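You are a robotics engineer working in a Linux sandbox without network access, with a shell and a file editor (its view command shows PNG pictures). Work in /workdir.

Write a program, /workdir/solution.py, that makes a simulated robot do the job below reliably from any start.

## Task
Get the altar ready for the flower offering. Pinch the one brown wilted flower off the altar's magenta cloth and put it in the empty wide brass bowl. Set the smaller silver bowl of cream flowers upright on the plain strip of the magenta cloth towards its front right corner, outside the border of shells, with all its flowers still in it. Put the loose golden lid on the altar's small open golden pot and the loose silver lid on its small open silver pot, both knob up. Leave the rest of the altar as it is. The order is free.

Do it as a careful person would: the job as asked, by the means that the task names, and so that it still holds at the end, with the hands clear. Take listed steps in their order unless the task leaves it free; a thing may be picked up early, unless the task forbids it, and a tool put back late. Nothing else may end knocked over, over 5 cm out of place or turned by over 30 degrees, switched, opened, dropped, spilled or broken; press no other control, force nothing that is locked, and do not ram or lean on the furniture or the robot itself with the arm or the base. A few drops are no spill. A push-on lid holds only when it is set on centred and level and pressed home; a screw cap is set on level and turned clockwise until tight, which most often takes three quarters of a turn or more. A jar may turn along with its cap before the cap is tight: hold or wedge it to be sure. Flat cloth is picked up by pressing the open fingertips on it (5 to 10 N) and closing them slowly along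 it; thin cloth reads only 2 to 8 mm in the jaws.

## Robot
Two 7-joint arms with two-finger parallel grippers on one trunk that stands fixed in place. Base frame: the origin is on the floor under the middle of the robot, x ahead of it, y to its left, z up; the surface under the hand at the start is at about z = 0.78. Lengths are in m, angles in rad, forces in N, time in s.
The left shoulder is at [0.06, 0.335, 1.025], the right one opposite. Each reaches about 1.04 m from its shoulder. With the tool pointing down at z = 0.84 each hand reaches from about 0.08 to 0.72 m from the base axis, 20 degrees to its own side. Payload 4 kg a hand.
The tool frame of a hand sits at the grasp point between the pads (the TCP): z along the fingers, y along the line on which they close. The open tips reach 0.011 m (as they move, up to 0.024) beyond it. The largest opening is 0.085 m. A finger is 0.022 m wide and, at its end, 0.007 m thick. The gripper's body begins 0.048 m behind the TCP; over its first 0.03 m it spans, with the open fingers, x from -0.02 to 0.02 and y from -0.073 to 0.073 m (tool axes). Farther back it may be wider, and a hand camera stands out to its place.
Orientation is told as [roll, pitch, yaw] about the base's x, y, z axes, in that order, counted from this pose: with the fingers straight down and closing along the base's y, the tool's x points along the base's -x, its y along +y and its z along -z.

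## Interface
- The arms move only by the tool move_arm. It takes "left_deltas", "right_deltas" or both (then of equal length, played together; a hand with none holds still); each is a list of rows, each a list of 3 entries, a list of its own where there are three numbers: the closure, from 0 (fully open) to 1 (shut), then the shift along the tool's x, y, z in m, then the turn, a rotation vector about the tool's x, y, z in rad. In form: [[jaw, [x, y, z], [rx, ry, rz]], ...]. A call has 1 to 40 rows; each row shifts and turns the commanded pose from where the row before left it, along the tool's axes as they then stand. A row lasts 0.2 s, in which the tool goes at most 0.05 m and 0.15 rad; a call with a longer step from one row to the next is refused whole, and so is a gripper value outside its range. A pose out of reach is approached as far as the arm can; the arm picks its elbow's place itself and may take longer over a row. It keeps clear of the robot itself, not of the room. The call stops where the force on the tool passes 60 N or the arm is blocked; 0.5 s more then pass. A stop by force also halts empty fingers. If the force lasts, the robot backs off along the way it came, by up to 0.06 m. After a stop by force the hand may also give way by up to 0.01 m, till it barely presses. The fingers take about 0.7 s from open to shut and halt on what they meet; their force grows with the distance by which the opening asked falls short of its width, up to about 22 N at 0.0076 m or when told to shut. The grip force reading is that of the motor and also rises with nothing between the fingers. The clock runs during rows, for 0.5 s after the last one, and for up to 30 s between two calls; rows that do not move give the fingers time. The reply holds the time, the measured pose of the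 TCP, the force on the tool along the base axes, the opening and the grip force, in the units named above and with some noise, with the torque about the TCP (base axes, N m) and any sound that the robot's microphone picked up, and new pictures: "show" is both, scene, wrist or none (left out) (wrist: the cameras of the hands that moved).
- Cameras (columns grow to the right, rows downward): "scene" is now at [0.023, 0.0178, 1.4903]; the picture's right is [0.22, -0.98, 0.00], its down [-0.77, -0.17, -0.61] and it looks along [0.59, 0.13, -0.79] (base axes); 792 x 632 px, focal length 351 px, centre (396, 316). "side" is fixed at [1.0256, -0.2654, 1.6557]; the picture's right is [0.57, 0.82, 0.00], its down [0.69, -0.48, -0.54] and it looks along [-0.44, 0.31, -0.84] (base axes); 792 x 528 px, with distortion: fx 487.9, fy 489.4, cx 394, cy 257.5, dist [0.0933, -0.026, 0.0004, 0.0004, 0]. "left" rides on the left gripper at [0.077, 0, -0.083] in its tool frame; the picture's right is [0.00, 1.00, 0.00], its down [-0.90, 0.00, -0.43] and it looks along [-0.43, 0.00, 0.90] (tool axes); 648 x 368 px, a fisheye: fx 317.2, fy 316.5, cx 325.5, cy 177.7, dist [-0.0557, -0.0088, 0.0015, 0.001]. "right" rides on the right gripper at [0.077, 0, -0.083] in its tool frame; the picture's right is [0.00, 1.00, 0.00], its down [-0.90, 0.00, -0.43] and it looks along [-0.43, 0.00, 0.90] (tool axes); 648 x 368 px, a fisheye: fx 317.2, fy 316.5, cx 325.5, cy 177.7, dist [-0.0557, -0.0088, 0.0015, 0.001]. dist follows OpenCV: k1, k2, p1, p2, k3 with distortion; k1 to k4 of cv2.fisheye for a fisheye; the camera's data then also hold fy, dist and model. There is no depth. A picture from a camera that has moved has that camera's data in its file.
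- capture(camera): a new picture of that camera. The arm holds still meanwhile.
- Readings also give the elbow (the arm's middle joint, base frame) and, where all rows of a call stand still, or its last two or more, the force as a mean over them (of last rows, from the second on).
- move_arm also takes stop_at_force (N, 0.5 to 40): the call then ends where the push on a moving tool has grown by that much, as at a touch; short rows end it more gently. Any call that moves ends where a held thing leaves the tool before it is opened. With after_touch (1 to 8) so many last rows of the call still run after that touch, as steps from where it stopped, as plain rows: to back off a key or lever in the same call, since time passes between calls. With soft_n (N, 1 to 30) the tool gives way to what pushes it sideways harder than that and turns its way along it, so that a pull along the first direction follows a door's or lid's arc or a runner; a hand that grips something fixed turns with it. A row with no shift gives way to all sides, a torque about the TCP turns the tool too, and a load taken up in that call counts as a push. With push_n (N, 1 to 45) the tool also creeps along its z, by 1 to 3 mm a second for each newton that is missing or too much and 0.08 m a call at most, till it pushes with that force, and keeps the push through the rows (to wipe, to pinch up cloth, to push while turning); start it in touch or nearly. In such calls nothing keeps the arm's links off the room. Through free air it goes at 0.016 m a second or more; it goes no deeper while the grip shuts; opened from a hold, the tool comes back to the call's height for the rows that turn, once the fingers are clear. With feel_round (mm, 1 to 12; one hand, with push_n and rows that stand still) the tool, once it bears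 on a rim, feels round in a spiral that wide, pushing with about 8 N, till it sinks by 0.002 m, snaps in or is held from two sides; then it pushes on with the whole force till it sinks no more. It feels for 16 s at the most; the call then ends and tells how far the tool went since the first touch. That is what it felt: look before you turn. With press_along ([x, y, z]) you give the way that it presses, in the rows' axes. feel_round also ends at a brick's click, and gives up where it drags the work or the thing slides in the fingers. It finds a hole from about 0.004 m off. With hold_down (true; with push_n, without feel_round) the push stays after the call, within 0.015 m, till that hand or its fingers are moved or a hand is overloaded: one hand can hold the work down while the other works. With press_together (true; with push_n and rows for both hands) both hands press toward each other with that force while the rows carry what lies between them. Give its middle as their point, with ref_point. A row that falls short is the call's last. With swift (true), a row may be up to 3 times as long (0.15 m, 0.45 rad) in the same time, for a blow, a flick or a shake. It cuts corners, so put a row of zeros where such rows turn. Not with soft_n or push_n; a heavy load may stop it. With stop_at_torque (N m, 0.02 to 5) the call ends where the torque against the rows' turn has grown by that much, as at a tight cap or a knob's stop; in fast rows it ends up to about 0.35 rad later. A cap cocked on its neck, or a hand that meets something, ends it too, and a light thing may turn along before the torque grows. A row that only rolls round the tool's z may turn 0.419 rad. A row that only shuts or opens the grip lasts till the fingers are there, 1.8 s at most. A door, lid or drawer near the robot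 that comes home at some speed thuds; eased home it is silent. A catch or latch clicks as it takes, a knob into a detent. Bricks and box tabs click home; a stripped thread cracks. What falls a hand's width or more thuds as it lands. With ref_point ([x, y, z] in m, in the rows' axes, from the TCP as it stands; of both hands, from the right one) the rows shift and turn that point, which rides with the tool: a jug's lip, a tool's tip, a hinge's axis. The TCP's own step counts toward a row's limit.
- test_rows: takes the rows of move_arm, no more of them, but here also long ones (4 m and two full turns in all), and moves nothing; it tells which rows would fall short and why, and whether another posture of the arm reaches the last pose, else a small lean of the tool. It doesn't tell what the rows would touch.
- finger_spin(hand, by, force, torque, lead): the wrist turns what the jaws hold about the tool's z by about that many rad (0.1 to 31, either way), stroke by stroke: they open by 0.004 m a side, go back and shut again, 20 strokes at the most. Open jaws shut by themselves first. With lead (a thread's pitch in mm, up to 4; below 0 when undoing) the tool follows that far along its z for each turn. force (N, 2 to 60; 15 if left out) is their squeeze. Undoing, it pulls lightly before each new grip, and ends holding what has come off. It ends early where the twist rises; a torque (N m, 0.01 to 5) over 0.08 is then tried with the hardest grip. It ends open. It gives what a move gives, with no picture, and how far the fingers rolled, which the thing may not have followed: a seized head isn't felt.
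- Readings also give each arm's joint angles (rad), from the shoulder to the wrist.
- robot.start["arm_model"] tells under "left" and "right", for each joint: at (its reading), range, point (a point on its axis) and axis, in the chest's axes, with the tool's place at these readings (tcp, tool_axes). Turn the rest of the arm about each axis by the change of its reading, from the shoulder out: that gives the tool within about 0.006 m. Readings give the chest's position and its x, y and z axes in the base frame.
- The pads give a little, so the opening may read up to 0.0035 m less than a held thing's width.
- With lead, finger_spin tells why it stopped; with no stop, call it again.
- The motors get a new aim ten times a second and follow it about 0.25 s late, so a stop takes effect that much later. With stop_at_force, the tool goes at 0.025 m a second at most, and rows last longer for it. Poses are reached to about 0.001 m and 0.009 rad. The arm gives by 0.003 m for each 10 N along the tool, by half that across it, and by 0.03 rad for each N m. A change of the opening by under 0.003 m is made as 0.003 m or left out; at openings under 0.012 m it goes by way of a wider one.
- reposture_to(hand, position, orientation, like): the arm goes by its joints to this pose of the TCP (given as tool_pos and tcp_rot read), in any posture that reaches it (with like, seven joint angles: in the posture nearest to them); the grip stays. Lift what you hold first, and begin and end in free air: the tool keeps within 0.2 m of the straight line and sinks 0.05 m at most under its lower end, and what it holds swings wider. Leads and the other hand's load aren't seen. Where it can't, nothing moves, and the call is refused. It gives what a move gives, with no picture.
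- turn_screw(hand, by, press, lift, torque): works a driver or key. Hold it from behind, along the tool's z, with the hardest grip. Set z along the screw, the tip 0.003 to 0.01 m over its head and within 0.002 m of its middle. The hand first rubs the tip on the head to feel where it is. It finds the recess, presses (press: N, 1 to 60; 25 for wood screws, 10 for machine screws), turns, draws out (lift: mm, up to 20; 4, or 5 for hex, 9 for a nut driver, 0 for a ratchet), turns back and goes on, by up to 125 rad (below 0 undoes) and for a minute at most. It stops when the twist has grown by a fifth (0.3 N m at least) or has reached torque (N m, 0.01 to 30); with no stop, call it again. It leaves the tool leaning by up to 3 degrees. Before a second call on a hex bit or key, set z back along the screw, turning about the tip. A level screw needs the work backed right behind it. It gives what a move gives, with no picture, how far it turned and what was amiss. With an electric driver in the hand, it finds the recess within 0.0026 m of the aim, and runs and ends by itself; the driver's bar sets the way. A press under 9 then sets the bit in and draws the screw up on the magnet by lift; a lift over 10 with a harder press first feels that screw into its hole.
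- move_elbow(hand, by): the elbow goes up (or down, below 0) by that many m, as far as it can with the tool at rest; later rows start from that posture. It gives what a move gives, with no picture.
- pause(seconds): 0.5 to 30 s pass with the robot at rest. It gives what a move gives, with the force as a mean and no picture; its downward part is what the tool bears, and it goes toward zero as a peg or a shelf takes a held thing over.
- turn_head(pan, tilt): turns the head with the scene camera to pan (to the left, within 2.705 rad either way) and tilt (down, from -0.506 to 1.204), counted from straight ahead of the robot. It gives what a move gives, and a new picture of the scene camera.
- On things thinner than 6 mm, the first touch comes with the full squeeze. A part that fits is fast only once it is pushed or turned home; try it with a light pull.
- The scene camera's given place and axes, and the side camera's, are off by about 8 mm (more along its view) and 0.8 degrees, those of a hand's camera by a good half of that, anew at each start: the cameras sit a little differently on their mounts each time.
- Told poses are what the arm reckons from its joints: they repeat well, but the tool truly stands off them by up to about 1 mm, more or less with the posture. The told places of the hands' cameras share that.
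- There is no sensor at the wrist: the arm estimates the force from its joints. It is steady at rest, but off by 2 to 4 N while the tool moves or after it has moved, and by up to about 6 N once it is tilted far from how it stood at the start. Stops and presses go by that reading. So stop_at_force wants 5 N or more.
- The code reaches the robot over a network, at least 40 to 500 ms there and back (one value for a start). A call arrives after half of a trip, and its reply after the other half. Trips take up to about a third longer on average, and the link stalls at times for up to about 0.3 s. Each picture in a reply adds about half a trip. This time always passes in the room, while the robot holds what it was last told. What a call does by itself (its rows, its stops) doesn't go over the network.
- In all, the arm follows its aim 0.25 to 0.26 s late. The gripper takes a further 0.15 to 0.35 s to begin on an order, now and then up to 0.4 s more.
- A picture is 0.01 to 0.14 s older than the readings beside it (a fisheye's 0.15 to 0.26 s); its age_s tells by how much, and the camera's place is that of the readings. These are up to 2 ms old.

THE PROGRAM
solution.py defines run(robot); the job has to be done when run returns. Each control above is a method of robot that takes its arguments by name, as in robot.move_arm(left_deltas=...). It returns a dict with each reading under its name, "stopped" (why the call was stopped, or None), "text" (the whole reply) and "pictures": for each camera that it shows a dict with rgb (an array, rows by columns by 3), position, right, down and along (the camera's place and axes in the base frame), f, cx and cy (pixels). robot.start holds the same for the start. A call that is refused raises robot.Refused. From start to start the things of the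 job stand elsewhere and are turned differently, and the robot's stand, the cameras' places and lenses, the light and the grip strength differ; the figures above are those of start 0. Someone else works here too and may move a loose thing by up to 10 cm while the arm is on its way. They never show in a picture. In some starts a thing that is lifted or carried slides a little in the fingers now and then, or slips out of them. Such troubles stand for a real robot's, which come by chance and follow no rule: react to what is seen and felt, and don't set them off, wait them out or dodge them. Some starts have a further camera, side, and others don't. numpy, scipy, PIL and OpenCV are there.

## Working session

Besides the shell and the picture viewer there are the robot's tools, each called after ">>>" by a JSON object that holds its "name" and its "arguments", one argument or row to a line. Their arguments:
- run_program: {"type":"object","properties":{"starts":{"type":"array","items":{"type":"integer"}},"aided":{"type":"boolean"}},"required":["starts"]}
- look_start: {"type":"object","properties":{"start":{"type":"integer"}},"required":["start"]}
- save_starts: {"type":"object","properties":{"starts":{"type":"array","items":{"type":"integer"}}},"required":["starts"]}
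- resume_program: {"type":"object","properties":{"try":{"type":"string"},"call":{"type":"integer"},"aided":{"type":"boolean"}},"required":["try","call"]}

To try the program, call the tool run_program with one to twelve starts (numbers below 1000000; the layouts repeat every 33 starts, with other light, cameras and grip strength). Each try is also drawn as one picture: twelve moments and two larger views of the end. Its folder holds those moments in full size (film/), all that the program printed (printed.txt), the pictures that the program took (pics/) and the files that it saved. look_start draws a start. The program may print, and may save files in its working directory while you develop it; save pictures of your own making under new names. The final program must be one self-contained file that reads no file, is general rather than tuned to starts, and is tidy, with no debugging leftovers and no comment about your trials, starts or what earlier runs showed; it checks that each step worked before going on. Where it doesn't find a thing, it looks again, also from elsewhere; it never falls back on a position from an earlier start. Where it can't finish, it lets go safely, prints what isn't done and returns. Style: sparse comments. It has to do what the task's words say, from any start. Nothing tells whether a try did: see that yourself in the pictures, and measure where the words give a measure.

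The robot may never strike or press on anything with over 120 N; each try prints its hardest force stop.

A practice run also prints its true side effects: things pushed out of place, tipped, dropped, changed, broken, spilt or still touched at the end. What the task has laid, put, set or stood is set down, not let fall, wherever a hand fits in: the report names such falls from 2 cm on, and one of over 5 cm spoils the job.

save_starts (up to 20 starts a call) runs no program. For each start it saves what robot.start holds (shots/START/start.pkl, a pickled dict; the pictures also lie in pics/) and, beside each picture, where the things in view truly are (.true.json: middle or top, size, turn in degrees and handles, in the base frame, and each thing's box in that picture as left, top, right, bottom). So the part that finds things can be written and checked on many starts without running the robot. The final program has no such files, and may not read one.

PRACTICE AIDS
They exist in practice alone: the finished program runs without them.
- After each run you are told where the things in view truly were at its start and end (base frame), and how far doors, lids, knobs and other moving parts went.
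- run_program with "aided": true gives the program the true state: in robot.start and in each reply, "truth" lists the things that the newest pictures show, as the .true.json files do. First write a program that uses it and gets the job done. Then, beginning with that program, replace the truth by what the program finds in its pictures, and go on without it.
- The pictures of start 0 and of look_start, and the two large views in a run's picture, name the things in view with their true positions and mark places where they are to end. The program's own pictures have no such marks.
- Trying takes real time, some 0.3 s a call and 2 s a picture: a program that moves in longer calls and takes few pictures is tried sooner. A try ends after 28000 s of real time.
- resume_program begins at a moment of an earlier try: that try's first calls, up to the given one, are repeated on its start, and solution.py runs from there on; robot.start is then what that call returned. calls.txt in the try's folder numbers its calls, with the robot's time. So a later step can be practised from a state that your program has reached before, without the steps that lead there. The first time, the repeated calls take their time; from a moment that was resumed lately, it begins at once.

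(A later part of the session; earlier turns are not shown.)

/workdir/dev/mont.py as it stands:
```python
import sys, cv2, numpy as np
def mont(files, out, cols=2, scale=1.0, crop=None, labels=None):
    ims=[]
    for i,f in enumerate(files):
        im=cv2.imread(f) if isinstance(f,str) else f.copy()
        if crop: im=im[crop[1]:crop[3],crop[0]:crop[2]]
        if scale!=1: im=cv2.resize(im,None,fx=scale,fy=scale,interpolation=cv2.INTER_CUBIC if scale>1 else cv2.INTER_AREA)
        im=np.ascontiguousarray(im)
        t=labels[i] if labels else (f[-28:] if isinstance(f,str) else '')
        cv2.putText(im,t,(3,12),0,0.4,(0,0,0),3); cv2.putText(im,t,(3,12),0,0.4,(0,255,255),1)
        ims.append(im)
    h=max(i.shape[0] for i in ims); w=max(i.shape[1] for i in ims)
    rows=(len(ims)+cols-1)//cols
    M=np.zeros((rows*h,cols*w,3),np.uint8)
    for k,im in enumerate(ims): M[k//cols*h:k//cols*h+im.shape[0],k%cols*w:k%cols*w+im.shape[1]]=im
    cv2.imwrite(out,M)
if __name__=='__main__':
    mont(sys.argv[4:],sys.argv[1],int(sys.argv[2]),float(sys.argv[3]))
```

```bash
cd /workdir; mkdir -p src; cat > src/a_head.py <<'E'
"""Gets the altar ready: wilted flower into the brass bowl, flower bowl onto the cloth, lids onto their pots."""
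from collections import namedtuple

import cv2
import numpy as np
from scipy import ndimage
from scipy.optimize import least_squares
from scipy.spatial.transform import Rotation

UP = np.array([0.0, 0.0, 1.0])
COUNTER = 0.78
CLOTH = COUNTER + 0.075
POT_RIM = CLOTH + 0.0255

FULL_OPENING = 0.085
WRIST_TO_TCP = 0.3095
WRIST_RANGE = (0.275, 0.727)
CAMERA_IN_TOOL = np.array([0.077, 0.0, -0.083])
CAMERA_PITCH = 0.445

# Round things: the radius and height of the rim, and the whole height.
Shape = namedtuple("Shape", "radius rim height")
SHAPES = {
    "wilted flower": Shape(0.010, 0.004, 0.006),
    "brass bowl": Shape(0.054, 0.043, 0.044),
    "flower bowl": Shape(0.0345, 0.034, 0.035),
    "golden lid": Shape(0.0225, 0.004, 0.0245),
    "silver lid": Shape(0.021, 0.004, 0.039),
    "golden pot": Shape(0.026, 0.025, 0.026),
    "silver pot": Shape(0.020, 0.025, 0.026),
}
KNOB_RADIUS = 0.004
PLUG_DEPTH = 0.0035


class Setback(Exception):
    """A step did not go as planned."""


def at_height(point, z):
    return np.array([point[0], point[1], z])


def apart(a, b):
    return float(np.hypot(a[0] - b[0], a[1] - b[1]))


def turn2d(angle):
    return np.array([[np.cos(angle), -np.sin(angle)], [np.sin(angle), np.cos(angle)]])


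def attitude(heading, tilt):
    """Tool axes with the fingers leaning from straight down towards the heading, camera on top."""
    ch, sh, ct, st = np.cos(heading), np.sin(heading), np.cos(tilt), np.sin(tilt)
    return np.array([[ct * ch, sh, st * ch], [ct * sh, -ch, st * sh], [st, 0.0, -ct]])


def tip_length(opening):
    """How far the fingertips reach beyond the TCP."""
    return np.sqrt(0.057 ** 2 - (opening / 2 - 0.006) ** 2) - 0.0328


E
cat > src/b_view.py <<'E'
# ---------------------------------------------------------------- pictures

class View:
    """A picture with its camera's geometry; a hand's picture also knows what the fingers hide."""

    def __init__(self, picture, mount=np.zeros(6), tool=None):
        axes = Rotation.from_matrix(np.column_stack([picture[k] for k in ("right", "down", "along")])).as_matrix()
        self.picture, self.tool = picture, tool
        self.rgb = picture["rgb"]
        self.position = picture["position"] + axes @ mount[:3]
        self.axes = axes @ Rotation.from_rotvec(mount[3:6]).as_matrix()
        self.focal = np.array([picture["f"], picture.get("fy", picture["f"])])
        self.centre = np.array([picture["cx"], picture["cy"]])

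    def _radius(self, angle):
        if self.picture.get("model") == "fisheye":
            return angle * np.polyval([*self.picture["dist"][::-1], 1.0], angle ** 2)
        return np.tan(np.minimum(angle, 1.4))

    def project(self, points):
        local = (np.asarray(points) - self.position) @ self.axes
        off = np.hypot(local[..., 0], local[..., 1]) + 1e-12
        scale = self._radius(np.arctan2(off, local[..., 2])) / off
        return self.centre + self.focal * local[..., :2] * scale[..., None]

    def on_plane(self, pixels, z):
        flat = (np.asarray(pixels) - self.centre) / self.focal
        off = np.linalg.norm(flat, axis=-1, keepdims=True) + 1e-12
        angles = np.linspace(0.0, 1.3, 1000)
        angle = np.interp(off, self._radius(angles), angles)
        rays = np.concatenate([flat / off * np.sin(angle), np.cos(angle)], axis=-1) @ self.axes.T
        return self.position + rays * (z - self.position[2]) / rays[..., 2:]

    def _behind_fingers(self, points):
        tcp, axes, opening = self.tool
        eye, local = (self.position - tcp) @ axes, (points - tcp) @ axes
        tip = tip_length(opening) + 0.001
        hidden = np.zeros(points.shape[:-1], bool)
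        for x, front in ((0.021, -0.012), (0.012, tip), (0.0, tip), (-0.012, tip)):
            share = (eye[0] - x) / np.maximum(eye[0] - local[..., 0], 1e-6)
            y = np.abs(eye[1] + share * (local[..., 1] - eye[1]))
            z = eye[2] + share * (local[..., 2] - eye[2])
            inner = opening / 2 - 0.002 + np.minimum(z + 0.018, 0.0)
            outer = opening / 2 + 0.009 + 0.55 * (tip - z)
            hidden |= (share < 1) & (z < front) & (y > inner) & (y < outer)
        return hidden

    def sample(self, points):
        """The colours at a grid of points, and which of these are in sight."""
        pixels = self.project(points).astype(np.float32)
        u, v = pixels[..., 0], pixels[..., 1]
        rows, columns = self.rgb.shape[:2]
        seen = (u > 1) & (u < columns - 2) & (v > 1) & (v < rows - 2)
        if self.tool is not None:
            seen &= np.linalg.norm((pixels - self.centre) / self.focal, axis=-1) < 0.97
            seen &= ~self._behind_fingers(points)
        return cv2.remap(self.rgb.astype(np.float32), u, v, cv2.INTER_LINEAR), seen


class Plan:
    """A view redrawn to scale, as seen from above, on the level plane through a point."""

    def __init__(self, view, middle, reach, step):
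        self.middle, self.step, self.half = np.asarray(middle, float), step, int(round(reach / step))
        self.points = self.place(*np.indices((2 * self.half + 1,) * 2))
        self.rgb, self.seen = view.sample(self.points)

    def place(self, row, column):
        row, column = np.asarray(row, float), np.asarray(column, float)
        return self.middle + self.step * np.stack([self.half - row, self.half - column, 0 * row], axis=-1)


def matching_spots(first, second):
    """Pairs of places in two plans that show the same patch of texture."""
    patch, play = 16, 24
    textures = []
    for plan in (first, second):
        grey = plan.rgb.mean(axis=2)
        textures.append(cv2.GaussianBlur(grey, (0, 0), 1) - cv2.GaussianBlur(grey, (0, 0), 5))
    shared = ndimage.minimum_filter(first.seen & second.seen, 2 * patch + 5)
    span = patch + play
    pairs = []
    for i in range(span, len(shared) - span, patch):
        for j in range(span, len(shared) - span, patch):
            if not shared[i, j]:
                continue
            fit = cv2.matchTemplate(textures[1][i - span:i + span + 1, j - span:j + span + 1],
                                    textures[0][i - patch:i + patch + 1, j - patch:j + patch + 1],
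                                    cv2.TM_CCOEFF_NORMED)
            _, best, _, (x, y) = cv2.minMaxLoc(fit)
            if best < 0.6 or not (0 < x < 2 * play and 0 < y < 2 * play):
                continue
            peak = fit[y - 1:y + 2, x - 1:x + 2]
            slope = np.array([peak[2, 1] - peak[0, 1], peak[1, 2] - peak[1, 0]]) / 2
            mixed = (peak[2, 0] + peak[0, 2] - peak[2, 2] - peak[0, 0]) / 4
            curve = np.array([[2 * best - peak[2, 1] - peak[0, 1], mixed], [mixed, 2 * best - peak[1, 2] - peak[1, 0]]])
            if np.linalg.eigvalsh(curve)[0] > 0.03:
                di, dj = np.array([y, x]) - play + np.linalg.solve(curve, slope)
                pairs.append((first.place(i, j), second.place(i + di, j + dj)))
    return np.array(pairs).reshape(-1, 2, 3)


def fit_mount(views, spot):
    """The shift and turn of a hand's camera that make its views of the counter agree, or None."""
    plans = [Plan(view, spot, 0.24, 0.001) for view in views]
    links = []
    for a in range(len(views)):
        for b in range(a):
            pairs = matching_spots(plans[a], plans[b])
            links.append((a, b, views[a].project(pairs[:, 0]), views[b].project(pairs[:, 1])))

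    def misfit(mount):
        moved = [View(view.picture, mount) for view in views]
        gaps = [moved[a].on_plane(pa, COUNTER) - moved[b].on_plane(pb, COUNTER) for a, b, pa, pb in links]
        return np.concatenate([np.concatenate(gaps)[:, :2].ravel() / 0.0005, mount / 0.008])

    fit = least_squares(misfit, np.zeros(6), loss="soft_l1", x_scale=0.001)
    fit = least_squares(misfit, fit.x, loss="cauchy", x_scale=0.001)
    return fit.x if np.sum(np.abs(fit.fun) < 2) > 100 else None


E
cat > src/d_arm.py <<'E'
# ---------------------------------------------------------------- arms

class Block:
    """An upright obstacle: a rectangle on the plan, grown by a radius, up to a height."""

    def __init__(self, middle, top, radius=0.0, half=(0.0, 0.0), yaw=0.0):
        self.middle, self.top, self.radius = np.array(middle[:2], float), top, radius
        self.half, self.yaw = np.array(half, float), yaw

    def local(self, points):
        return (np.asarray(points)[..., :2] - self.middle) @ turn2d(self.yaw)

    def place(self, x, y, z):
        return at_height(self.middle + turn2d(self.yaw) @ [x, y], z)

    def beside(self, xs, ys, top):
        """A block that spans these ranges along this one's axes."""
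        return Block(self.place(np.mean(xs), np.mean(ys), 0.0), top, 0.0, (np.ptp(xs) / 2, np.ptp(ys) / 2), self.yaw)

    def distance(self, points):
        return np.linalg.norm(np.maximum(np.abs(self.local(points)) - self.half, 0.0), axis=-1) - self.radius


def hand_balls(tcp, axes, opening):
    """Centres and radii of balls that enclose the fingers, the camera and the wrist."""
    balls = [(0, 0, -0.11, 0.048), (-0.05, 0, -0.11, 0.024), (0.085, 0, -0.095, 0.028), (0, 0, -0.055, 0.02),
             (0, 0, -0.18, 0.05), (0, 0, -0.25, 0.05), (0, 0, -WRIST_TO_TCP, 0.06)]
    for side in (-1, 1):
        balls += [(0, side * opening / 2, tip_length(opening) - 0.01, 0.012),
                  (0, side * (opening / 2 + 0.01), -0.018, 0.016),
                  (0, side * 0.05, -0.065, 0.023), (0.055, side * 0.025, -0.15, 0.03)]
    balls = np.array(balls)
    return tcp + balls[:, :3] @ axes.T, balls[:, 3]


def clearance(tcp, axes, opening, blocks):
    centres, radii = hand_balls(tcp, axes, opening)
    gaps = [np.hypot(np.maximum(block.distance(centres), 0), np.maximum(centres[:, 2] - block.top, 0)) - radii
            for block in blocks]
    return float(np.min(gaps, initial=1.0))


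def between(start, end, share):
    """The pose that share of the way from one pose to another."""
    turn = Rotation.from_matrix(start[1].T @ end[1]).as_rotvec()
    return start[0] + share * (end[0] - start[0]), start[1] @ Rotation.from_rotvec(share * turn).as_matrix()


def angle_between(a, b):
    return float(Rotation.from_matrix(a.T @ b).magnitude())


class Arm:
    def __init__(self, robot, hand):
        self.robot, self.hand = robot, hand
        self.side = 1 if hand == "left" else -1
        self.shoulder = np.add(robot.start["chest position"], robot.start["arm_model"][hand]["point"][1])
        self.mount = np.zeros(6)
        self.width = FULL_OPENING
        self._note(robot.start)
        self.aim = (self.tcp, self.axes)

    def _note(self, reply):
        self.tcp = np.array(reply[f"{self.hand}_tool_pos"])
        self.axes = Rotation.from_euler("xyz", reply[f"{self.hand}_tcp_rot"]).as_matrix() @ np.diag([-1.0, 1.0, -1.0])
        self.joints = np.array(reply[f"{self.hand}_joint angles"])
        self.opening = reply[f"{self.hand}_opening"]

    def bearing(self, point):
        return float(np.arctan2(point[1] - self.shoulder[1], point[0] - self.shoulder[0]))

    def stretch(self, tcp, axes):
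        return float(np.linalg.norm(tcp - WRIST_TO_TCP * axes[:, 2] - self.shoulder))

    def reaches(self, tcp, axes):
        return WRIST_RANGE[0] < self.stretch(tcp, axes) < WRIST_RANGE[1]

    def holds(self):
        return self.opening > self.width + 0.001

    def _play(self, poses, **options):
        """Runs through poses, one to a row; tells whether the last was reached."""
        for first in range(0, len(poses), 40):
            rows = []
            for tcp, axes in poses[first:first + 40]:
                shift = self.aim[1].T @ (tcp - self.aim[0])
                turn = Rotation.from_matrix(self.aim[1].T @ axes).as_rotvec()
                rows.append([float(1 - self.width / FULL_OPENING), shift.tolist(), turn.tolist()])
                self.aim = (tcp, axes)
            reply = self.robot.move_arm(**{f"{self.hand}_deltas": rows}, **options)
            self._note(reply)
            short = np.linalg.norm(self.tcp - self.aim[0]) > 0.006 or angle_between(self.axes, self.aim[1]) > 0.04
            if reply["stopped"] or short:
                self.aim = (self.tcp, self.axes)
                return False
        return True

    def follow(self, poses, speed=0.2):
        """Goes through poses, starting and ending gently."""
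        poses = [self.aim, *poses]
        costs = [max(np.linalg.norm(b[0] - a[0]) / (0.2 * speed), angle_between(a[1], b[1]) / 0.14, 1e-6)
                 for a, b in zip(poses, poses[1:])]
        marks = np.concatenate([[0.0], np.cumsum(costs)])
        count = int(np.ceil(marks[-1])) + 2
        pace = np.minimum(np.minimum(np.arange(1, count + 1), np.arange(count, 0, -1)), 3)
        rows = []
        for mark in np.cumsum(pace) / pace.sum() * marks[-1]:
            leg = min(np.searchsorted(marks, mark) - 1, len(costs) - 1)
            rows.append(between(poses[leg], poses[leg + 1], (mark - marks[leg]) / costs[leg]))
        return self._play(rows)

    def move(self, tcp, axes=None, speed=0.2):
        return self.follow([(np.asarray(tcp, float), self.aim[1] if axes is None else axes)], speed)

    def shift(self, by, speed=0.1):
        return self.move(self.aim[0] + by, speed=speed)

    def feel(self, tcp, step=0.004, force=6.0):
        """Goes straight and slowly to a place; tells whether something was touched on the way."""
        axes = self.aim[1]
        count = max(int(np.ceil(np.linalg.norm(tcp - self.aim[0]) / step)), 1)
        rows = [between(self.aim, (tcp, axes), (i + 1) / count) for i in range(count)]
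        return not self._play(rows, stop_at_force=force)

    def grip(self, width):
        self.width = width
        self._play([self.aim] * 3)

    def look(self):
        self._note(self.robot.pause(seconds=0.5))
        picture = self.robot.capture(camera=self.hand)["pictures"][self.hand]
        return View(picture, self.mount, (self.tcp, self.axes, self.opening))


E
cat > src/e_job.py <<'E'
# ---------------------------------------------------------------- the job

class Job:
    def __init__(self, robot):
        self.robot = robot
        self.left, self.right = Arm(robot, "left"), Arm(robot, "right")
        self.altar = None
        self.border = None
        self.ornaments = []
        self.places = {}

    # ---- getting about

    def flanks(self):
        """Room kept free for the wall to the altar's left and the rack before its right corner."""
        deep, wide = self.altar.half
        return [self.altar.beside((-deep - 0.09, deep), (wide + 0.14, wide + 0.26), COUNTER + 2.0),
                self.altar.beside((-deep - 0.23, -deep - 0.07), (-wide - 0.3, -wide + 0.05), COUNTER + 0.245)]

    def low_blocks(self, without=()):
        deep, wide = self.altar.half
        blocks = [self.altar, self.altar.beside((-deep - 0.13, deep), (wide + 0.04, wide + 0.14), COUNTER + 0.05)]
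        if self.border is not None:
            blocks += [self.border, Block(self.border.middle, CLOTH + 0.08, 0.095)]
        for name, place in self.places.items():
            if name not in without:
                blocks.append(Block(place, place[2] + SHAPES[name].height, SHAPES[name].radius))
        return blocks + self.ornaments

    def hub(self, z):
        """A place over the open counter before the altar."""
        return self.altar.place(-self.altar.half[0] - 0.2, 0.1, z)

    def safe_height(self, tcp, axes, opening, load, blocks):
        """The lowest height of the TCP at which the hand and its load pass over what stands here."""
        centres, radii = hand_balls(tcp, axes, opening)
        lowest = centres[:, 2] - radii
        if load is not None:
            name, foot = load
            centres = np.vstack([centres, tcp + axes @ foot])
            radii, lowest = np.append(radii, SHAPES[name].radius), np.append(lowest, centres[-1, 2])
        floor = np.full(len(radii), COUNTER + 0.018)
        for block in blocks:
            floor = np.maximum(floor, block.top - 2.0 * np.maximum(block.distance(centres) - radii - 0.012, 0.0))
        return tcp[2] + np.max(floor + 0.012 - lowest)

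    def travel(self, arm, tcp, axes, load=None):
        """Takes the hand to a pose, or as near above it as is clear, over low things and round tall ones."""
        blocks = self.low_blocks(without=load[:1] if load else ())
        opening = max(arm.width, arm.opening)

        def route(*stops):
            poses = []
            for a, b in zip(stops, stops[1:]):
                count = int(max(apart(a[0], b[0]) / 0.01, angle_between(a[1], b[1]) / 0.05)) + 2
                for share in np.linspace(0, 1, count):
                    point, turned = between(a, b, share)
                    z = max(point[2], self.safe_height(point, turned, opening, load, blocks))
                    poses.append((at_height(point, z), turned))
            return poses

        def room(poses):
            return min(min(clearance(*pose, opening, self.flanks()), arm.stretch(*pose) - 0.245) for pose in poses)

        poses = route(arm.aim, (tcp, axes))
        if room(poses) < min(0.015, room([poses[0], poses[-1]]) - 0.002):
            hub = self.hub(min(arm.aim[0][2], tcp[2]))
            poses = max(poses, route(arm.aim, (hub, arm.aim[1]), (hub, axes), (tcp, axes)), key=room)
        arrived = arm.follow(poses, 0.1 if load else 0.2)
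        if load and not arm.holds():
            raise Setback(f"the {load[0]} slipped out of the fingers")
        if not arrived:
            raise Setback(f"the {arm.hand} hand did not get where it should")

    def choose_attitude(self, arm, point, in_tool, tilts, opening, without):
        """The attitude that brings a point of the tool to a place with the most room and the least twist."""
        blocks = self.flanks() + self.low_blocks(without)
        blocks = [block for block in blocks if block is not self.altar or point[2] < CLOTH]
        options = []
        for tilt in tilts:
            for swing in np.radians(np.arange(-100, 101, 10)):
                axes = attitude(arm.bearing(point) + swing, tilt)
                tcp = point - axes @ in_tool
                poses = [tcp, tcp + 0.03 * UP - 0.04 * axes[:, 2]]
                if all(arm.reaches(pose, axes) for pose in poses):
                    room = min(clearance(pose, axes, opening, blocks) for pose in poses)
                    options.append((100 * min(room, 0.015) - 0.3 * abs(swing) - 2 * abs(tilt - tilts[0]), axes))
        if not options:
            raise Setback(f"the {without[0]} is out of reach")
        return max(options, key=lambda option: option[0])[1]

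    def park(self, arm):
        tcp, axes = arm.shoulder + [0.27, arm.side * 0.1, 0.1], attitude(0.0, 0.1)
        self.travel(arm, self.hub(tcp[2]), axes)
        arm.move(tcp)

    # ---- looking

    def make_way(self, arm):
        """Takes a hand out of the head's view and turns its camera to the front."""
        tcp = arm.shoulder + [0.27, arm.side * 0.1, 0.1]
        heading = np.arctan2(arm.axes[1, 0], arm.axes[0, 0]) % (2 * np.pi)
        if arm.side * arm.joints[6] > 0:
            heading -= 2 * np.pi
        arm.follow([(at_height(arm.tcp, max(tcp[2], arm.tcp[2])), arm.axes),
                    (tcp, attitude(heading / 2, 0.0)), (tcp, attitude(0.0, 0.1))])

    def head_view(self, pan, tilt):
        self.robot.turn_head(pan=pan, tilt=tilt)
        return View(self.robot.capture(camera="scene")["pictures"]["scene"])

    def locate_altar(self):
        for pan, tilt in ((0.0, 0.75), (0.35, 0.6), (-0.35, 0.6)):
            self.altar = find_altar(self.head_view(pan, tilt))
            if self.altar is not None:
                return
        raise Setback("the altar is not in sight")

    def calibrate(self, arm):
        """Finds how the hand's camera really sits by viewing the counter from several sides."""
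        spot, views = self.hub(COUNTER), []
        self.travel(arm, at_height(spot, arm.tcp[2]), arm.aim[1])
        for height in (0.17, 0.2):
            for swing, tilt, rise in ((-1.5, 0.4, 0.0), (0.0, 0.0, 0.0), (0.0, 0.55, 0.07), (1.5, 0.4, 0.0)):
                axes = attitude(arm.bearing(spot) + swing, tilt)
                ahead = at_height(axes[:, 0], 0.0)
                self.travel(arm, spot + (height + rise) * UP - 0.1 * (tilt - 0.2) * ahead, axes)
                views.append(arm.look())
            mount = fit_mount(views, spot)
            if mount is not None:
                arm.mount = mount
                return

    def view_from(self, arm, x, y, height, tilt=CAMERA_PITCH):
        """A picture from over a place that is given from the middle of the altar's front edge."""
        axes = attitude(self.altar.yaw, tilt)
        arm.width = FULL_OPENING
        self.travel(arm, self.altar.place(x - self.altar.half[0], y, COUNTER + height) - axes @ CAMERA_IN_TOOL, axes)
        return arm.look()

    def survey(self, arm):
        y = 0.2 if arm is self.left else 0.0
        for x, height, tilt in ((-0.27, 0.33, 0.15), (-0.2, 0.33, CAMERA_PITCH), (-0.03, 0.47, 0.6)):
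            view = self.view_from(arm, x, y - (0.12 if x > -0.1 and arm is self.right else 0.0), height, tilt)
            for name in SHAPES:
                place = find(view, name, self.altar)
                if place is not None:
                    self.places[name] = place
        self.border, self.ornaments, self.goal = find_border(view, self.altar)

    def close_in(self, arm, name, pose_for, load=None):
        """Moves to where a thing is seen well and looks until it is where it was thought to be."""
        for _ in range(4):
            thought = self.places[name]
            tcp, axes = pose_for(thought)
            self.travel(arm, tcp, axes, load)
            view = arm.look()
            place = find(view, name, self.altar, thought)
            if place is None:
                arm.shift(0.08 * UP - 0.06 * axes[:, 2])
                place = find(arm.look(), name, self.altar, thought)
                if place is None:
                    break
                self.places[name] = place
                continue
            self.places[name] = place
            if apart(place, thought) < 0.012:
                return place, axes, view
        raise Setback(f"the {name} is not where it was")

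    # ---- handling

    def set_down(self, arm, tcp, slack):
        """Lowers the load to a place until it bears; gives how far above that place it came to rest."""
        arm.move(at_height(tcp, arm.aim[0][2]), speed=0.05)
        if not arm.feel(tcp + 0.008 * UP):
            arm.feel(tcp - slack * UP, 0.001, 5.0)
        return arm.tcp[2] - tcp[2]

    def clear_flower(self):
        arm, name = self.right, "wilted flower"
        tips = np.array([0.0, 0.0, tip_length(0.02)])
        arm.width = 0.032

        def over_flower(place):
            axes = self.choose_attitude(arm, place, tips, np.arange(0.05, 0.8, 0.05), arm.width, (name,))
            return place - axes @ tips + 0.03 * UP, axes

        place, axes, _ = self.close_in(arm, name, over_flower)
        tcp = place - axes @ tips + 0.011 * axes[2, 0] * UP
        self.set_down(arm, tcp, 0.004)
        arm.shift(0.0015 * UP)
        arm.grip(0.017)
        if not arm.holds():
            raise Setback("the pinch missed the flower")
        load = (name, axes.T @ (place - arm.tcp))

        def over_bowl(place):
            axes = self.choose_attitude(arm, place, tips, (0.2, 0.1, 0.3, 0.4), 0.03, ("brass bowl", name))
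            return place - axes @ tips + 0.075 * UP - 0.02 * axes[:, 0], axes

        place, axes, _ = self.close_in(arm, "brass bowl", over_bowl, load)
        self.set_down(arm, place + 0.007 * UP - axes @ tips, 0.004)
        arm.shift(0.002 * UP)
        arm.grip(0.03)
        self.places[name] = place
        arm.shift(0.07 * UP)
        arm.look()

    def set_bowl(self):
        arm, name = self.right, "flower bowl"
        grasp = (SHAPES[name].rim - 0.002) * UP
        bearing = arm.bearing(self.goal)
        tilt = next(t for t in np.arange(0.15, 1.0, 0.05)
                    if arm.reaches(self.goal + grasp + 0.04 * UP, attitude(bearing + 0.3, t)))
        arm.width = FULL_OPENING

        def over_bowl(place):
            axes = self.choose_attitude(arm, place + grasp, np.zeros(3), (tilt,), FULL_OPENING, (name,))
            return place + grasp - 0.05 * axes[:, 2], axes

        place, axes, _ = self.close_in(arm, name, over_bowl)
        arm.move(at_height(place, arm.aim[0][2]))
        if arm.feel(place + grasp):
            raise Setback("the fingers met something on their way round the flower bowl")
        arm.grip(0.0)
        if not 0.06 < arm.opening < 0.076:
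            raise Setback("the grip missed the flower bowl")
        load = (name, axes.T @ (place - arm.tcp))
        axes = self.choose_attitude(arm, self.goal + grasp, np.zeros(3), (tilt,), FULL_OPENING, (name,))
        self.travel(arm, self.goal + grasp + 0.02 * UP, axes, load)
        foot = held_foot(arm.look(), *load)
        self.set_down(arm, self.goal - axes @ foot, 0.008)
        arm.grip(FULL_OPENING)
        self.places[name] = self.goal
        arm.shift(-0.06 * axes[:, 2])
        arm.look()

    def cover(self, metal):
        arm, lid, pot = self.left, f"{metal} lid", f"{metal} pot"
        knob = (SHAPES[lid].height - KNOB_RADIUS) * UP
        in_tool = np.array([0.0, 0.0, tip_length(2 * KNOB_RADIUS) - (0.0035 if metal == "golden" else 0.007)])
        seat = at_height(self.places[pot], POT_RIM - PLUG_DEPTH)
        for tilt in np.arange(0.3, 1.2, 0.02):
            axes = attitude(arm.bearing(seat), tilt)
            if arm.reaches(seat + knob + 0.02 * UP - axes @ in_tool, axes):
                break
        if tilt > 0.8:
            in_tool[0] = -0.004
        arm.width = 0.05

        def over_lid(place):
            axes = self.choose_attitude(arm, place + knob, in_tool, (tilt,), 0.03, (lid,))
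            return place + knob - axes @ in_tool - 0.045 * axes[:, 2], axes

        place, axes, _ = self.close_in(arm, lid, over_lid)
        tcp = place + knob - axes @ in_tool
        arm.width = 0.024
        arm.move(at_height(tcp, arm.aim[0][2]))
        if arm.feel(tcp):
            raise Setback(f"the fingers met something on their way to the {lid}")
        arm.grip(0.0)
        if not 0.005 < arm.opening < 0.012:
            raise Setback(f"the grip missed the {lid}'s knob")
        load = (lid, axes.T @ (place - arm.tcp))
        arm.look()

        def before_pot(place):
            axes = attitude(arm.bearing(place), tilt)
            back = at_height(axes[:, 0], 0.0) / np.cos(tilt) * (0.045 + 0.035 * tilt)
            return at_height(place, POT_RIM + 0.015) - back - axes @ load[1], axes

        place, axes, view = self.close_in(arm, pot, before_pot, load)
        foot = held_foot(view, *load)
        seat = at_height(place, POT_RIM - PLUG_DEPTH)
        self.travel(arm, seat + 0.015 * UP - axes @ foot, axes, load)
        foot = held_foot(arm.look(), lid, foot)
        self.set_down(arm, seat - axes @ foot, 0.005)
        arm.look()
        arm.grip(0.024)
        self.places[lid] = seat
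        arm.shift(0.02 * UP)
        arm.width = 0.05
        arm.shift(-0.035 * axes[:, 2])
        arm.look()

    def attempt(self, arm, step, *arguments):
        for _ in range(3):
            try:
                return step(*arguments)
            except Setback as setback:
                print(setback)
                arm.look()
                arm.shift(0.03 * UP - 0.03 * arm.axes[:, 2])
                self.survey(arm)


def run(robot):
    job = Job(robot)
    job.make_way(job.left)
    job.make_way(job.right)
    job.locate_altar()
    job.calibrate(job.right)
    job.survey(job.right)
    job.attempt(job.right, job.clear_flower)
    job.attempt(job.right, job.set_bowl)
    job.park(job.right)
    job.calibrate(job.left)
    job.survey(job.left)
    job.attempt(job.left, job.cover, "silver")
    job.attempt(job.left, job.cover, "golden")
    job.view_from(job.left, -0.03, 0.1, 0.47, 0.6)
    job.park(job.left)
E
cat > src/harness.py <<'E'


# ================= development harness =================
import pickle as _pickle, inspect as _inspect, time as _time
_NAMES = {"wilted flower": "wilted jasmine flower", "brass bowl": "brass offering bowl", "flower bowl": "small flower bowl",
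          "golden lid": "golden turmeric pot lid", "silver lid": "silver kumkum pot lid",
          "golden pot": "golden turmeric pot", "silver pot": "silver kumkum pot"}
_S = dict(truth=None, n=0, calls=0, last={})
_log = open("log.txt", "w")
_print = print
def print(*a):
    _print(*a); _print("PRINT", *a, file=_log, flush=True)
def _where():
    return [f.function for f in _inspect.stack()[2:12] if f.function in dir(Job) + dir(Arm) and not f.function.startswith("_")]
class _Spy:
    def __init__(s, robot):
        s._r = robot; s.start = robot.start; s.Refused = robot.Refused
        s._see(robot.start)
    def _see(s, r):
        if r.get("truth") is None: return
        _S["truth"] = r["truth"]
        for t in r["truth"]:
            if t["name"] == "magenta cloth": _S["goal"] = np.array(t["top"])
            if t["name"] in _NAMES.values():
                v = (t["centre"], t["tilt"], t["foot_top_z"])
                if _S["last"].get(t["name"]) != v: _print("      T", t["name"], *v, file=_log)
                _S["last"][t["name"]] = v
    def __getattr__(s, k):
        def call(**kw):
            r = getattr(s._r, k)(**kw); _S["calls"] += 1
            h = "left" if "left_deltas" in kw else "right" if "right_deltas" in kw else kw.get("hand")
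            if h and k != "test_rows":
                extra = [l for l in r["text"].split("\n") if not l.startswith(("left_", "right_", "clock", "chest", "head", "left joints", "right joints"))]
                _print(_S["calls"], r["clock"], "<".join(_where()[:3]), h[0], len(kw.get(h + "_deltas", [])), r[h + "_tool_pos"], "w", r[h + "_opening"], "g", r[h + "_grip_force"],
                       "F", r[h + "_wrist_force"], "q", np.round(r[h + "_joint angles"], 1).tolist(), " | ".join(extra)[:170], file=_log, flush=True)
            s._see(r)
            return r
        return call
def _keep(view, hand):
    w = _where()
    _pickle.dump(dict(picture=view.picture, tool=view.tool, hand=hand, truth=_S["truth"], last=dict(_S["last"]), goal=_S.get("goal"), where=w, call=_S["calls"],
                      mount=_S.get(hand, np.zeros(6)), places=dict(_S["job"].places)), open("v%03d.pkl" % _S["n"], "wb"))
    _print("   VIEW", _S["n"], hand, "<".join(w[:3]), file=_log, flush=True)
    view.truth = _S["truth"]; _S["n"] += 1
    return view
_look, _head, _init, _run, _set_down = Arm.look, Job.head_view, Job.__init__, run, Job.set_down
def _look2(self):
    _S[self.hand] = self.mount
    return _keep(_look(self), self.hand)
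def _init2(self, robot):
    _S["job"] = self; _init(self, robot)
def _set_down2(self, *a, **k):
    r = _set_down(self, *a, **k); _print("   REST", r, file=_log); return r
Arm.look, Job.__init__, Job.set_down = _look2, _init2, _set_down2
Job.head_view = lambda self, *a: _keep(_head(self, *a), "scene")
def run(robot):
    _run(_Spy(robot))
    _print("CPU", _time.process_time(), "mounts", np.round(_S["job"].left.mount * 1000, 1), np.round(_S["job"].right.mount * 1000, 1), file=_log, flush=True)
E
cat > src/cheat.py <<'E'

def find(view, name, altar, near=None):
    for t in view.truth:
        if t["name"] == _NAMES[name]: return at_height(t["centre"], t["foot_top_z"][0])
def find_altar(view):
    return Block(_S["goal"] + [0.077, 0.197, 0], CLOTH, 0.0, (0.182, 0.265), -0.035)
def find_border(view, altar):
    g = _S["goal"]
    return Block(g + [0.086, 0.213, 0], CLOTH + 0.012, 0.0, (0.155, 0.16), -0.035), [Block(g + [0.166, 0.41, 0], CLOTH + 0.072, 0.02), Block(g + [0.135, -0.005, 0], CLOTH + 0.05, 0.047)], g
def held_foot(view, name, foot):
    p = find(view, name, None)
    return foot if p is None else view.tool[1].T @ (p - view.tool[0])
E
cat src/a_head.py src/b_view.py src/d_arm.py src/e_job.py src/harness.py src/cheat.py > solution.py; python3 -m py_compile solution.py
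```

```text
(no output)
```

>>> {"name": "run_program", "arguments": {
  "starts": [1,16],
  "aided": true
}}

```text
start 1: the program ran to its end; ended at 291 s after 138 calls; force stops 0; side effects: none; picture: runs/008_start1/film.png
truly, at the start (base frame, m): wilted jasmine flower middle [0.72, -0.241, 0.857], turned -90.0 degrees; brass offering bowl middle [0.515, -0.135, 0.802], turned -90.0 degrees; small flower bowl middle [0.62, -0.051, 0.797], turned -90.0 degrees; magenta cloth top [0.765, -0.263, 0.855], turned -92.0 degrees; golden turmeric pot lid middle [0.347, 0.077, 0.792], turned -101.0 degrees; golden turmeric pot middle [0.742, 0.17, 0.868], turned 68.0 degrees; silver kumkum pot lid middle [0.482, 0.331, 0.799], turned 7.0 degrees; silver kumkum pot middle [0.848, 0.146, 0.867], turned -90.0 degrees; white tube rack middle [0.517, -0.425, 0.9], turned -88.0 degrees; shallow white basket middle [0.517, -0.425, 0.953], turned -88.0 degrees; cream jasmine flower middle [0.602, -0.051, 0.808], turned -24.0 degrees; cream jasmine flower middle [0.614, -0.069, 0.808], turned 13.0 degrees; cowrie shell middle [0.696, -0.173, 0.86], turned 92.0 degrees; cowrie shell middle [0.698, -0.148, 0.859], turned 87.0 degrees; cream jasmine flower middle [0.604, -0.059, 0.802], turned -178.0 degrees; cowrie shell middle [0.699, -0.122, 0.86], turned -93.0 degrees
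truly, at the end (base frame, m): wilted jasmine flower middle [0.513, -0.136, 0.787], turned -123.0 degrees; brass offering bowl middle [0.515, -0.135, 0.802], turned -90.0 degrees; small flower bowl middle [0.764, -0.263, 0.872], turned -61.0 degrees; magenta cloth top [0.765, -0.263, 0.855], turned -92.0 degrees; golden turmeric pot lid middle [0.741, 0.171, 0.889], turned -77.0 degrees; golden turmeric pot middle [0.743, 0.169, 0.867], turned 64.0 degrees; silver kumkum pot lid middle [0.846, 0.147, 0.898], turned -2.0 degrees; silver kumkum pot middle [0.846, 0.147, 0.867], turned -91.0 degrees; white tube rack middle [0.517, -0.425, 0.9], turned -88.0 degrees; shallow white basket middle [0.517, -0.425, 0.953], turned -88.0 degrees; tamarind paste dish middle [0.51, 0.44, 0.787], turned -90.0 degrees; long cotton wick middle [0.537, 0.562, 0.84], turned -150.0 degrees; brass oil lamp middle [0.55, 0.57, 0.815], turned -150.0 degrees; soap paste dish middle [0.51, -0.628, 0.787], turned -90.0 degrees; steel water pot middle [0.635, -0.482, 0.813], turned -90.0 degrees

start 16: the program ran to its end; ended at 225 s after 139 calls; force stops 0; side effects: wilted flower broken; picture: runs/008_start16/film.png
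truly, at the start (base frame, m): wilted jasmine flower middle [0.77, -0.241, 0.857], turned -90.0 degrees; brass offering bowl middle [0.565, -0.135, 0.802], turned -90.0 degrees; small flower bowl middle [0.67, -0.051, 0.797], turned -90.0 degrees; magenta cloth top [0.815, -0.263, 0.855], turned -92.0 degrees; golden turmeric pot lid middle [0.637, 0.027, 0.792], turned -115.0 degrees; golden turmeric pot middle [0.783, 0.167, 0.868], turned -36.0 degrees; silver kumkum pot lid middle [0.511, 0.244, 0.799], turned 92.0 degrees; silver kumkum pot middle [1.046, 0.16, 0.867], turned -96.0 degrees; teaspoon middle [0.545, 0.035, 0.787], turned -82.0 degrees; white tube rack middle [0.567, -0.425, 0.9], turned -88.0 degrees; shallow white basket middle [0.567, -0.425, 0.953], turned -88.0 degrees; cream jasmine flower middle [0.665, -0.034, 0.808], turned 176.0 degrees; cream jasmine flower middle [0.652, -0.051, 0.808], turned -24.0 degrees; cowrie shell middle [0.758, 0.09, 0.86], turned 92.0 degrees; cowrie shell middle [0.756, 0.068, 0.859], turned 93.0 degrees; cream jasmine flower middle [0.654, -0.059, 0.802], turned -178.0 degrees
truly, at the end (base frame, m): wilted jasmine flower middle [0.565, -0.134, 0.787], turned -123.0 degrees; brass offering bowl middle [0.565, -0.135, 0.802], turned -90.0 degrees; small flower bowl middle [0.815, -0.263, 0.872], turned -44.0 degrees; magenta cloth top [0.815, -0.263, 0.855], turned -92.0 degrees; golden turmeric pot lid middle [0.781, 0.168, 0.89], turned -91.0 degrees; golden turmeric pot middle [0.783, 0.167, 0.868], turned -34.0 degrees; silver kumkum pot lid middle [1.047, 0.16, 0.898], turned 142.0 degrees; silver kumkum pot middle [1.047, 0.16, 0.867], turned -96.0 degrees; white tube rack middle [0.567, -0.425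, 0.9], turned -88.0 degrees; shallow white basket middle [0.567, -0.425, 0.953], turned -88.0 degrees; tamarind paste dish middle [0.56, 0.44, 0.787], turned -90.0 degrees; long cotton wick middle [0.587, 0.562, 0.84], turned -150.0 degrees; brass oil lamp middle [0.6, 0.57, 0.815], turned -150.0 degrees
```

```bash
cd /workdir; cat > dev/lg.sh <<'E'
#!/bin/bash
# usage: lg.sh run from to : compact log lines between two call numbers
awk -v a=$2 -v b=$3 '/^[0-9]/{n=$1} n>=a&&n<=b' runs/$1/log.txt | sed -e 's/stopped in row \([0-9]*\) ([a-z]* hand): the force on the tool changed.*/TOUCH \1/' -e 's/ jasmine//;s/ turmeric//;s/ kumkum//;s/follow<//;s/, / /g' | { if [ -z "$4" ]; then sed 's/ q \[[^]]*\]//'; else cat; fi; }
E
chmod +x dev/lg.sh; dev/lg.sh 008_start16 34 49; echo; dev/lg.sh 008_start16 103 113; grep -n -E "PRINT|CPU" runs/008*/log.txt; awk '{d=$2-p; if(d>6)print $0, d; p=$2}' runs/008_start1/calls.txt
```

```text
34 59.1 grip<clear_flower<attempt r 3 [0.7685 -0.2422 0.8804] w 0.0189 g 7.7 F [0.1 -0.4 2.3] 
      T wilted flower [0.77 -0.24 0.857] 0 [0.855 0.86]
35 67.5 travel<close_in r 38 [0.5423 -0.1438 0.8749] w 0.0189 g 4.9 F [0.4 -0.1 -0.5] 
      T wilted flower [0.546 -0.142 0.852] 3 [0.848 0.855]
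      T wilted flower [0.546 -0.142 0.851] 3 [0.848 0.855]
   VIEW 9 right close_in<clear_flower<attempt
38 70.1 move<set_down r 4 [0.5611 -0.1365 0.874] w 0.0189 g 5.2 F [0.8 0.6 -0.7] 
      T wilted flower [0.565 -0.135 0.851] 3 [0.848 0.855]
39 73.6 feel<set_down<clear_flower r 15 [0.5611 -0.1359 0.8177] w 0.0189 g 4.7 F [-0.3 -0.4 -0.3] 
      T wilted flower [0.565 -0.134 0.795] 3 [0.791 0.798]
40 76.7 feel<set_down<clear_flower r 13 [0.5613 -0.1357 0.8096] w 0.0179 g 17.9 F [0.3 0.1 0.1] TOUCH 12
      T wilted flower [0.566 -0.134 0.787] 1 [0.784 0.79]
   REST -0.0009798882132187048
41 77.7 move<shift r 3 [0.5612 -0.1359 0.8116] w 0.0227 g 1.3 F [0.7 -0.7 -0.1] stopped in row 3 (right hand): the held thing left the tool; the commanded pose is now the measured one
      T wilted flower [0.565 -0.134 0.787] 0 [0.784 0.79]
42 79.5 grip<clear_flower<attempt r 3 [0.5613 -0.1358 0.8116] w 0.0301 g 0.2 F [0.7 -0.7 -0.2] 
43 81.3 move<shift r 6 [0.5613 -0.1359 0.8824] w 0.0301 g 0.1 F [1.1 0.4 -1.0] 
   VIEW 10 right clear_flower<attempt
46 84.3 travel<close_in r 6 [0.6577 -0.0491 0.8602] w 0.0848 g 0.1 F [0.2 -0.9 -1.5] 
   VIEW 11 right close_in<set_bowl<attempt
49 86.7 move<set_bowl r 3 [0.6698 -0.051 0.8601] w 0.0848 g 0.0 F [0.4 -0.4 0.3] 

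103 179.0 feel<set_down<cover l 14 [1.0364 0.1672 0.9254] w 0.0077 g 33.7 F [3.7 1.9 0.3] TOUCH 14
      T silver pot lid [1.047 0.162 0.898] 1 [0.878 0.918]
      T silver pot [1.047 0.16 0.867] 3 [0.854 0.881]
   REST 0.001982471416146825
      T silver pot [1.047 0.16 0.868] 3 [0.854 0.882]
   VIEW 25 left cover<attempt
106 181.8 grip<cover<attempt l 3 [1.0362 0.1672 0.9252] w 0.024 g 0.1 F [3.6 1.7 -0.5] 
      T silver pot lid [1.047 0.16 0.898] 5 [0.876 0.919]
      T silver pot [1.047 0.16 0.867] 0 [0.855 0.88]
107 183.2 move<shift l 4 [1.0359 0.1673 0.9458] w 0.024 g 0.1 F [4.2 2.9 -0.9] 
108 184.7 move<shift l 4 [1.0058 0.1721 0.9625] w 0.0499 g 0.0 F [5.4 1.3 -1.5] 
   VIEW 26 left cover<attempt
111 189.1 travel<close_in l 13 [0.6186 0.0373 0.8637] w 0.0499 g 0.1 F [3.2 2.8 0.0] 
   VIEW 27 left close_in<cover<attempt
runs/008_start1/log.txt:148:CPU 6.834891791 mounts [ 1.5  1.3 -1.   7.2  5.7  3. ] [-2.2  3.1 -1.  -2.5 -3.4 -0.9]
runs/008_start16/log.txt:157:CPU 5.899205412 mounts [ 3.8  1.3  3.1 -3.1 11.3 -1.8] [-0.3  1.5  1.1  7.9  8.6  1.8]
2 11.9 s move_arm 6.1
18 46.3 s move_arm 6.5
35 83.7 s move_arm 8.5
94 211.4 s move_arm 9
```

```bash
cd /workdir; dev/lg.sh 008_start16 97 102; echo; dev/lg.sh 008_start1 97 107;  dev/lg.sh 008_start1 126 131; python3 - <<'E'
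import sys; sys.path.insert(0,'dev')
from mont import mont; from pk import load
ims=[];n=[]
for d in ('008_start1','008_start16'):
  for k in range(21,33):
    ims.append(load(f'runs/{d}/v{k:03d}.pkl')['picture']['rgb'][60:340,225:425,::-1]); n.append(d[4:]+' %d'%k)
mont(ims,'/tmp/a.png',8,1,labels=n)
E
```

```text
98 171.4 travel<cover l 8 [1.0364 0.1669 0.9519] w 0.0077 g 33.9 F [4.0 2.7 0.1] 
      T silver pot lid [1.047 0.161 0.925] 0 [0.905 0.944]
      T silver pot lid [1.047 0.161 0.925] 0 [0.905 0.945]
      T silver pot lid [1.047 0.161 0.925] 0 [0.906 0.945]
   VIEW 24 left cover<attempt
101 173.8 move<set_down l 3 [1.0362 0.1674 0.9524] w 0.0077 g 33.7 F [4.0 2.0 0.1] 
      T silver pot lid [1.047 0.162 0.925] 0 [0.905 0.945]
102 175.7 feel<set_down<cover l 6 [1.0357 0.1671 0.9299] w 0.0077 g 34.5 F [4.0 2.5 -0.3] 
      T silver pot lid [1.046 0.162 0.903] 0 [0.883 0.922]

97 215.7 travel<cover l 5 [0.8374 0.1473 0.9391] w 0.008 g 24.8 F [-2.8 0.1 -0.8] 
      T silver pot lid [0.845 0.146 0.909] 0 [0.889 0.928]
   VIEW 24 left cover<attempt
100 219.6 move<set_down l 3 [0.8383 0.1476 0.9386] w 0.008 g 25.0 F [-4.9 -2.1 -1.1] 
      T silver pot lid [0.846 0.146 0.909] 0 [0.889 0.928]
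101 221.0 feel<set_down<cover l 2 [0.8388 0.1478 0.9316] w 0.008 g 24.6 F [-3.4 -0.1 2.9] 
      T silver pot lid [0.847 0.146 0.901] 0 [0.882 0.921]
102 224.6 feel<set_down<cover l 14 [0.8392 0.1473 0.928] w 0.0076 g 24.5 F [-3.0 -0.1 3.1] TOUCH 13
      T silver pot lid [0.846 0.146 0.898] 5 [0.876 0.92]
      T silver pot [0.847 0.145 0.867] 1 [0.854 0.88]
   REST 0.000815819805077278
      T silver pot lid [0.846 0.146 0.898] 5 [0.876 0.919]
   VIEW 25 left cover<attempt
105 229.0 grip<cover<attempt l 3 [0.8391 0.1474 0.9267] w 0.0236 g 0.1 F [-2.7 0.0 1.6] 
      T silver pot lid [0.846 0.147 0.898] 5 [0.876 0.92]
      T silver pot [0.846 0.147 0.867] 0 [0.855 0.88]
106 230.8 move<shift l 4 [0.839 0.1472 0.9474] w 0.0236 g 0.2 F [-2.1 0.0 2.7] 
107 232.6 move<shift l 4 [0.8269 0.1503 0.98] w 0.0504 g 0.1 F [-1.2 -0.5 -0.2] 
   VIEW 26 left cover<attempt
126 269.8 feel<set_down<cover l 14 [0.7344 0.1725 0.9181] w 0.0076 g 25.2 F [-2.4 -1.5 3.0] TOUCH 13
      T golden pot lid [0.742 0.171 0.889] 0 [0.877 0.902]
      T golden pot [0.743 0.17 0.867] 0 [0.854 0.881]
   REST 0.0006366438101887972
   VIEW 31 left cover<attempt
129 274.1 grip<cover<attempt l 3 [0.7341 0.1725 0.9176] w 0.0244 g 0.0 F [-3.7 -1.6 1.6] 
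      T golden pot lid [0.741 0.171 0.889] 0 [0.877 0.902]
      T golden pot [0.743 0.169 0.867] 0 [0.854 0.881]
130 275.9 move<shift l 4 [0.7344 0.1725 0.938] w 0.0244 g 0.0 F [-3.5 0.3 0.0] 
131 277.8 move<shift l 4 [0.7239 0.1746 0.9713] w 0.0504 g 0.1 F [-1.5 -0.4 1.9] 
   VIEW 32 left cover<attempt
```

View /tmp/a.png

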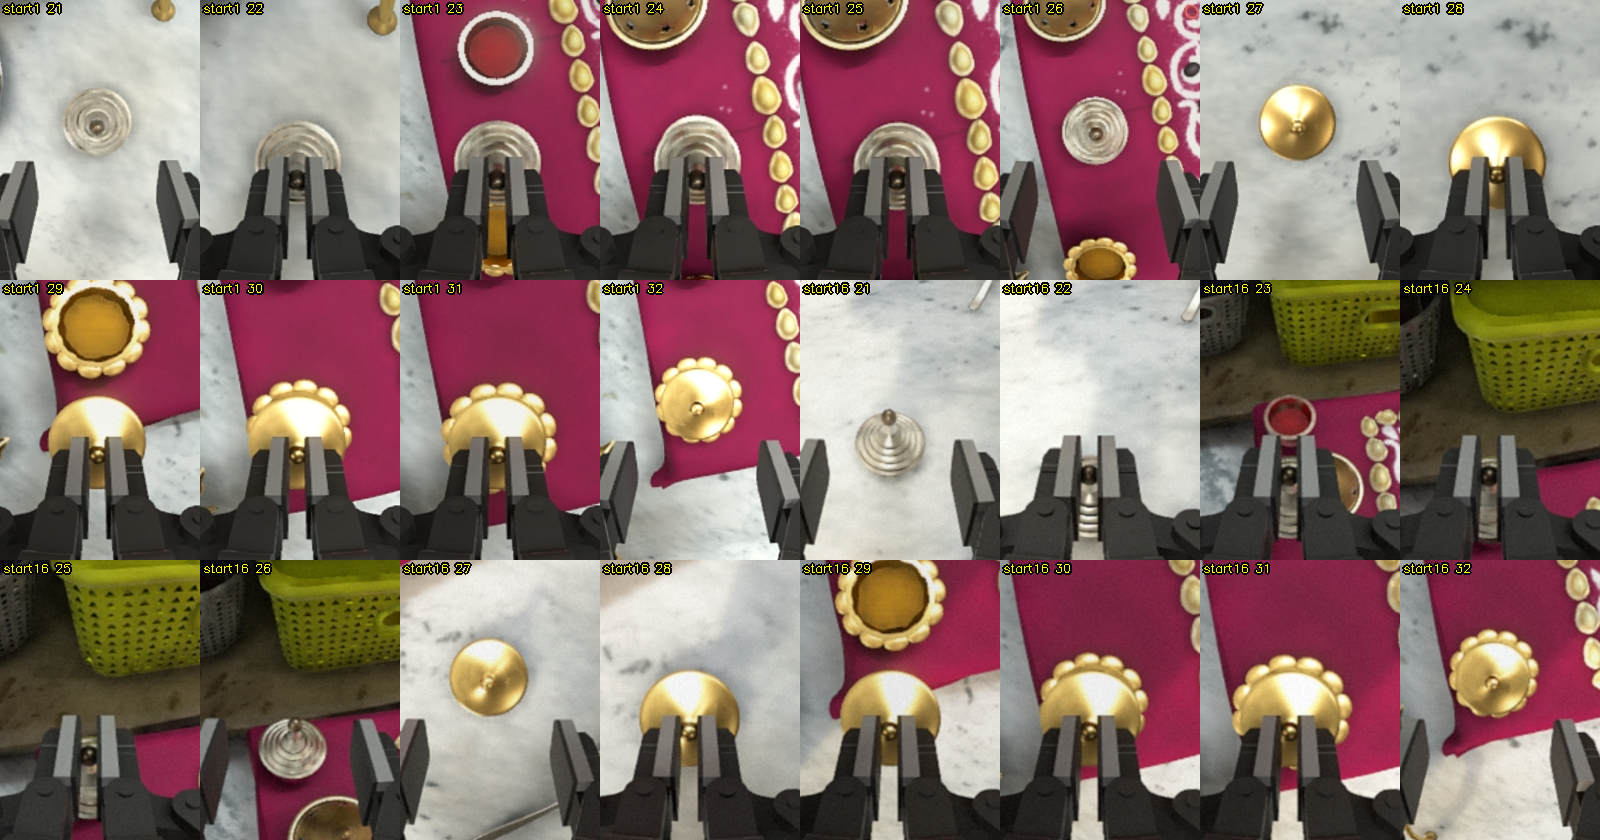

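```bash
cd /workdir; cat src/a_head.py src/b_view.py src/d_arm.py > solution.py; cat >> solution.py <<'E'

def run(robot):
    arm = Arm(robot,'left'); arm.width=0.0
    def T(tag):
        r = robot.pause(seconds=0.5); arm._note(r)
        d = {t['name']:t for t in r['truth']}
        l,p = d['silver kumkum pot lid'], d['silver kumkum pot']
        if tag: print(tag,'z',arm.tcp[2],'Fz',r['left_wrist_force'][2],'lid',l['centre'],l['tilt'],'pot',p['centre'][:2],p['tilt'])
        return np.array(l['centre']),np.array(p['centre'])
    l,p = T('start'); off = arm.tcp-l
    for mode,e in (('own',(2.5,0)),('own',(0,2.5)),('own',(-3,0)),('own',(0,-3.5)),('fr',(2.5,0)),('fr',(0,2.5)),('fr',(0,0))):
        l,p = T('')
        goal = at_height(arm.tcp+p-l+np.array([*e,0])/1000, 0.8963+(arm.tcp-l)[2])
        arm.move(goal+0.006*UP)
        arm.feel(goal-0.005*UP,0.001,5.0); T(f'{mode}{e} want {goal[2]:.4f} touch')
        c = arm.aim[0].copy(); axes=arm.aim[1]
        if mode=='own':
            n=24
            rows=[(c+np.array([np.cos(i*np.pi/4),np.sin(i*np.pi/4),0])*0.003*min(i/10,1,(n-i)/6)-UP*(c[2]-goal[2]+0.0005)*min(i/8,1),axes) for i in range(1,n+1)]
            arm._play(rows)
        else:
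            r=robot.move_arm(left_deltas=[[1,[0,0,0],[0,0,0]]]*5,push_n=4,feel_round=4,press_along=(axes.T@-UP).tolist())
            arm._note(r); arm.aim=(arm.tcp,arm.axes); print(str(r['stopped'])[:110], np.round((arm.tcp-c)*1000,1))
        T('  after')
        arm.grip(0.024); l,p=T('  open')
        arm.move(l+off); arm.grip(0); arm.shift(0.008*UP)
E
```

```text
(no output)
```

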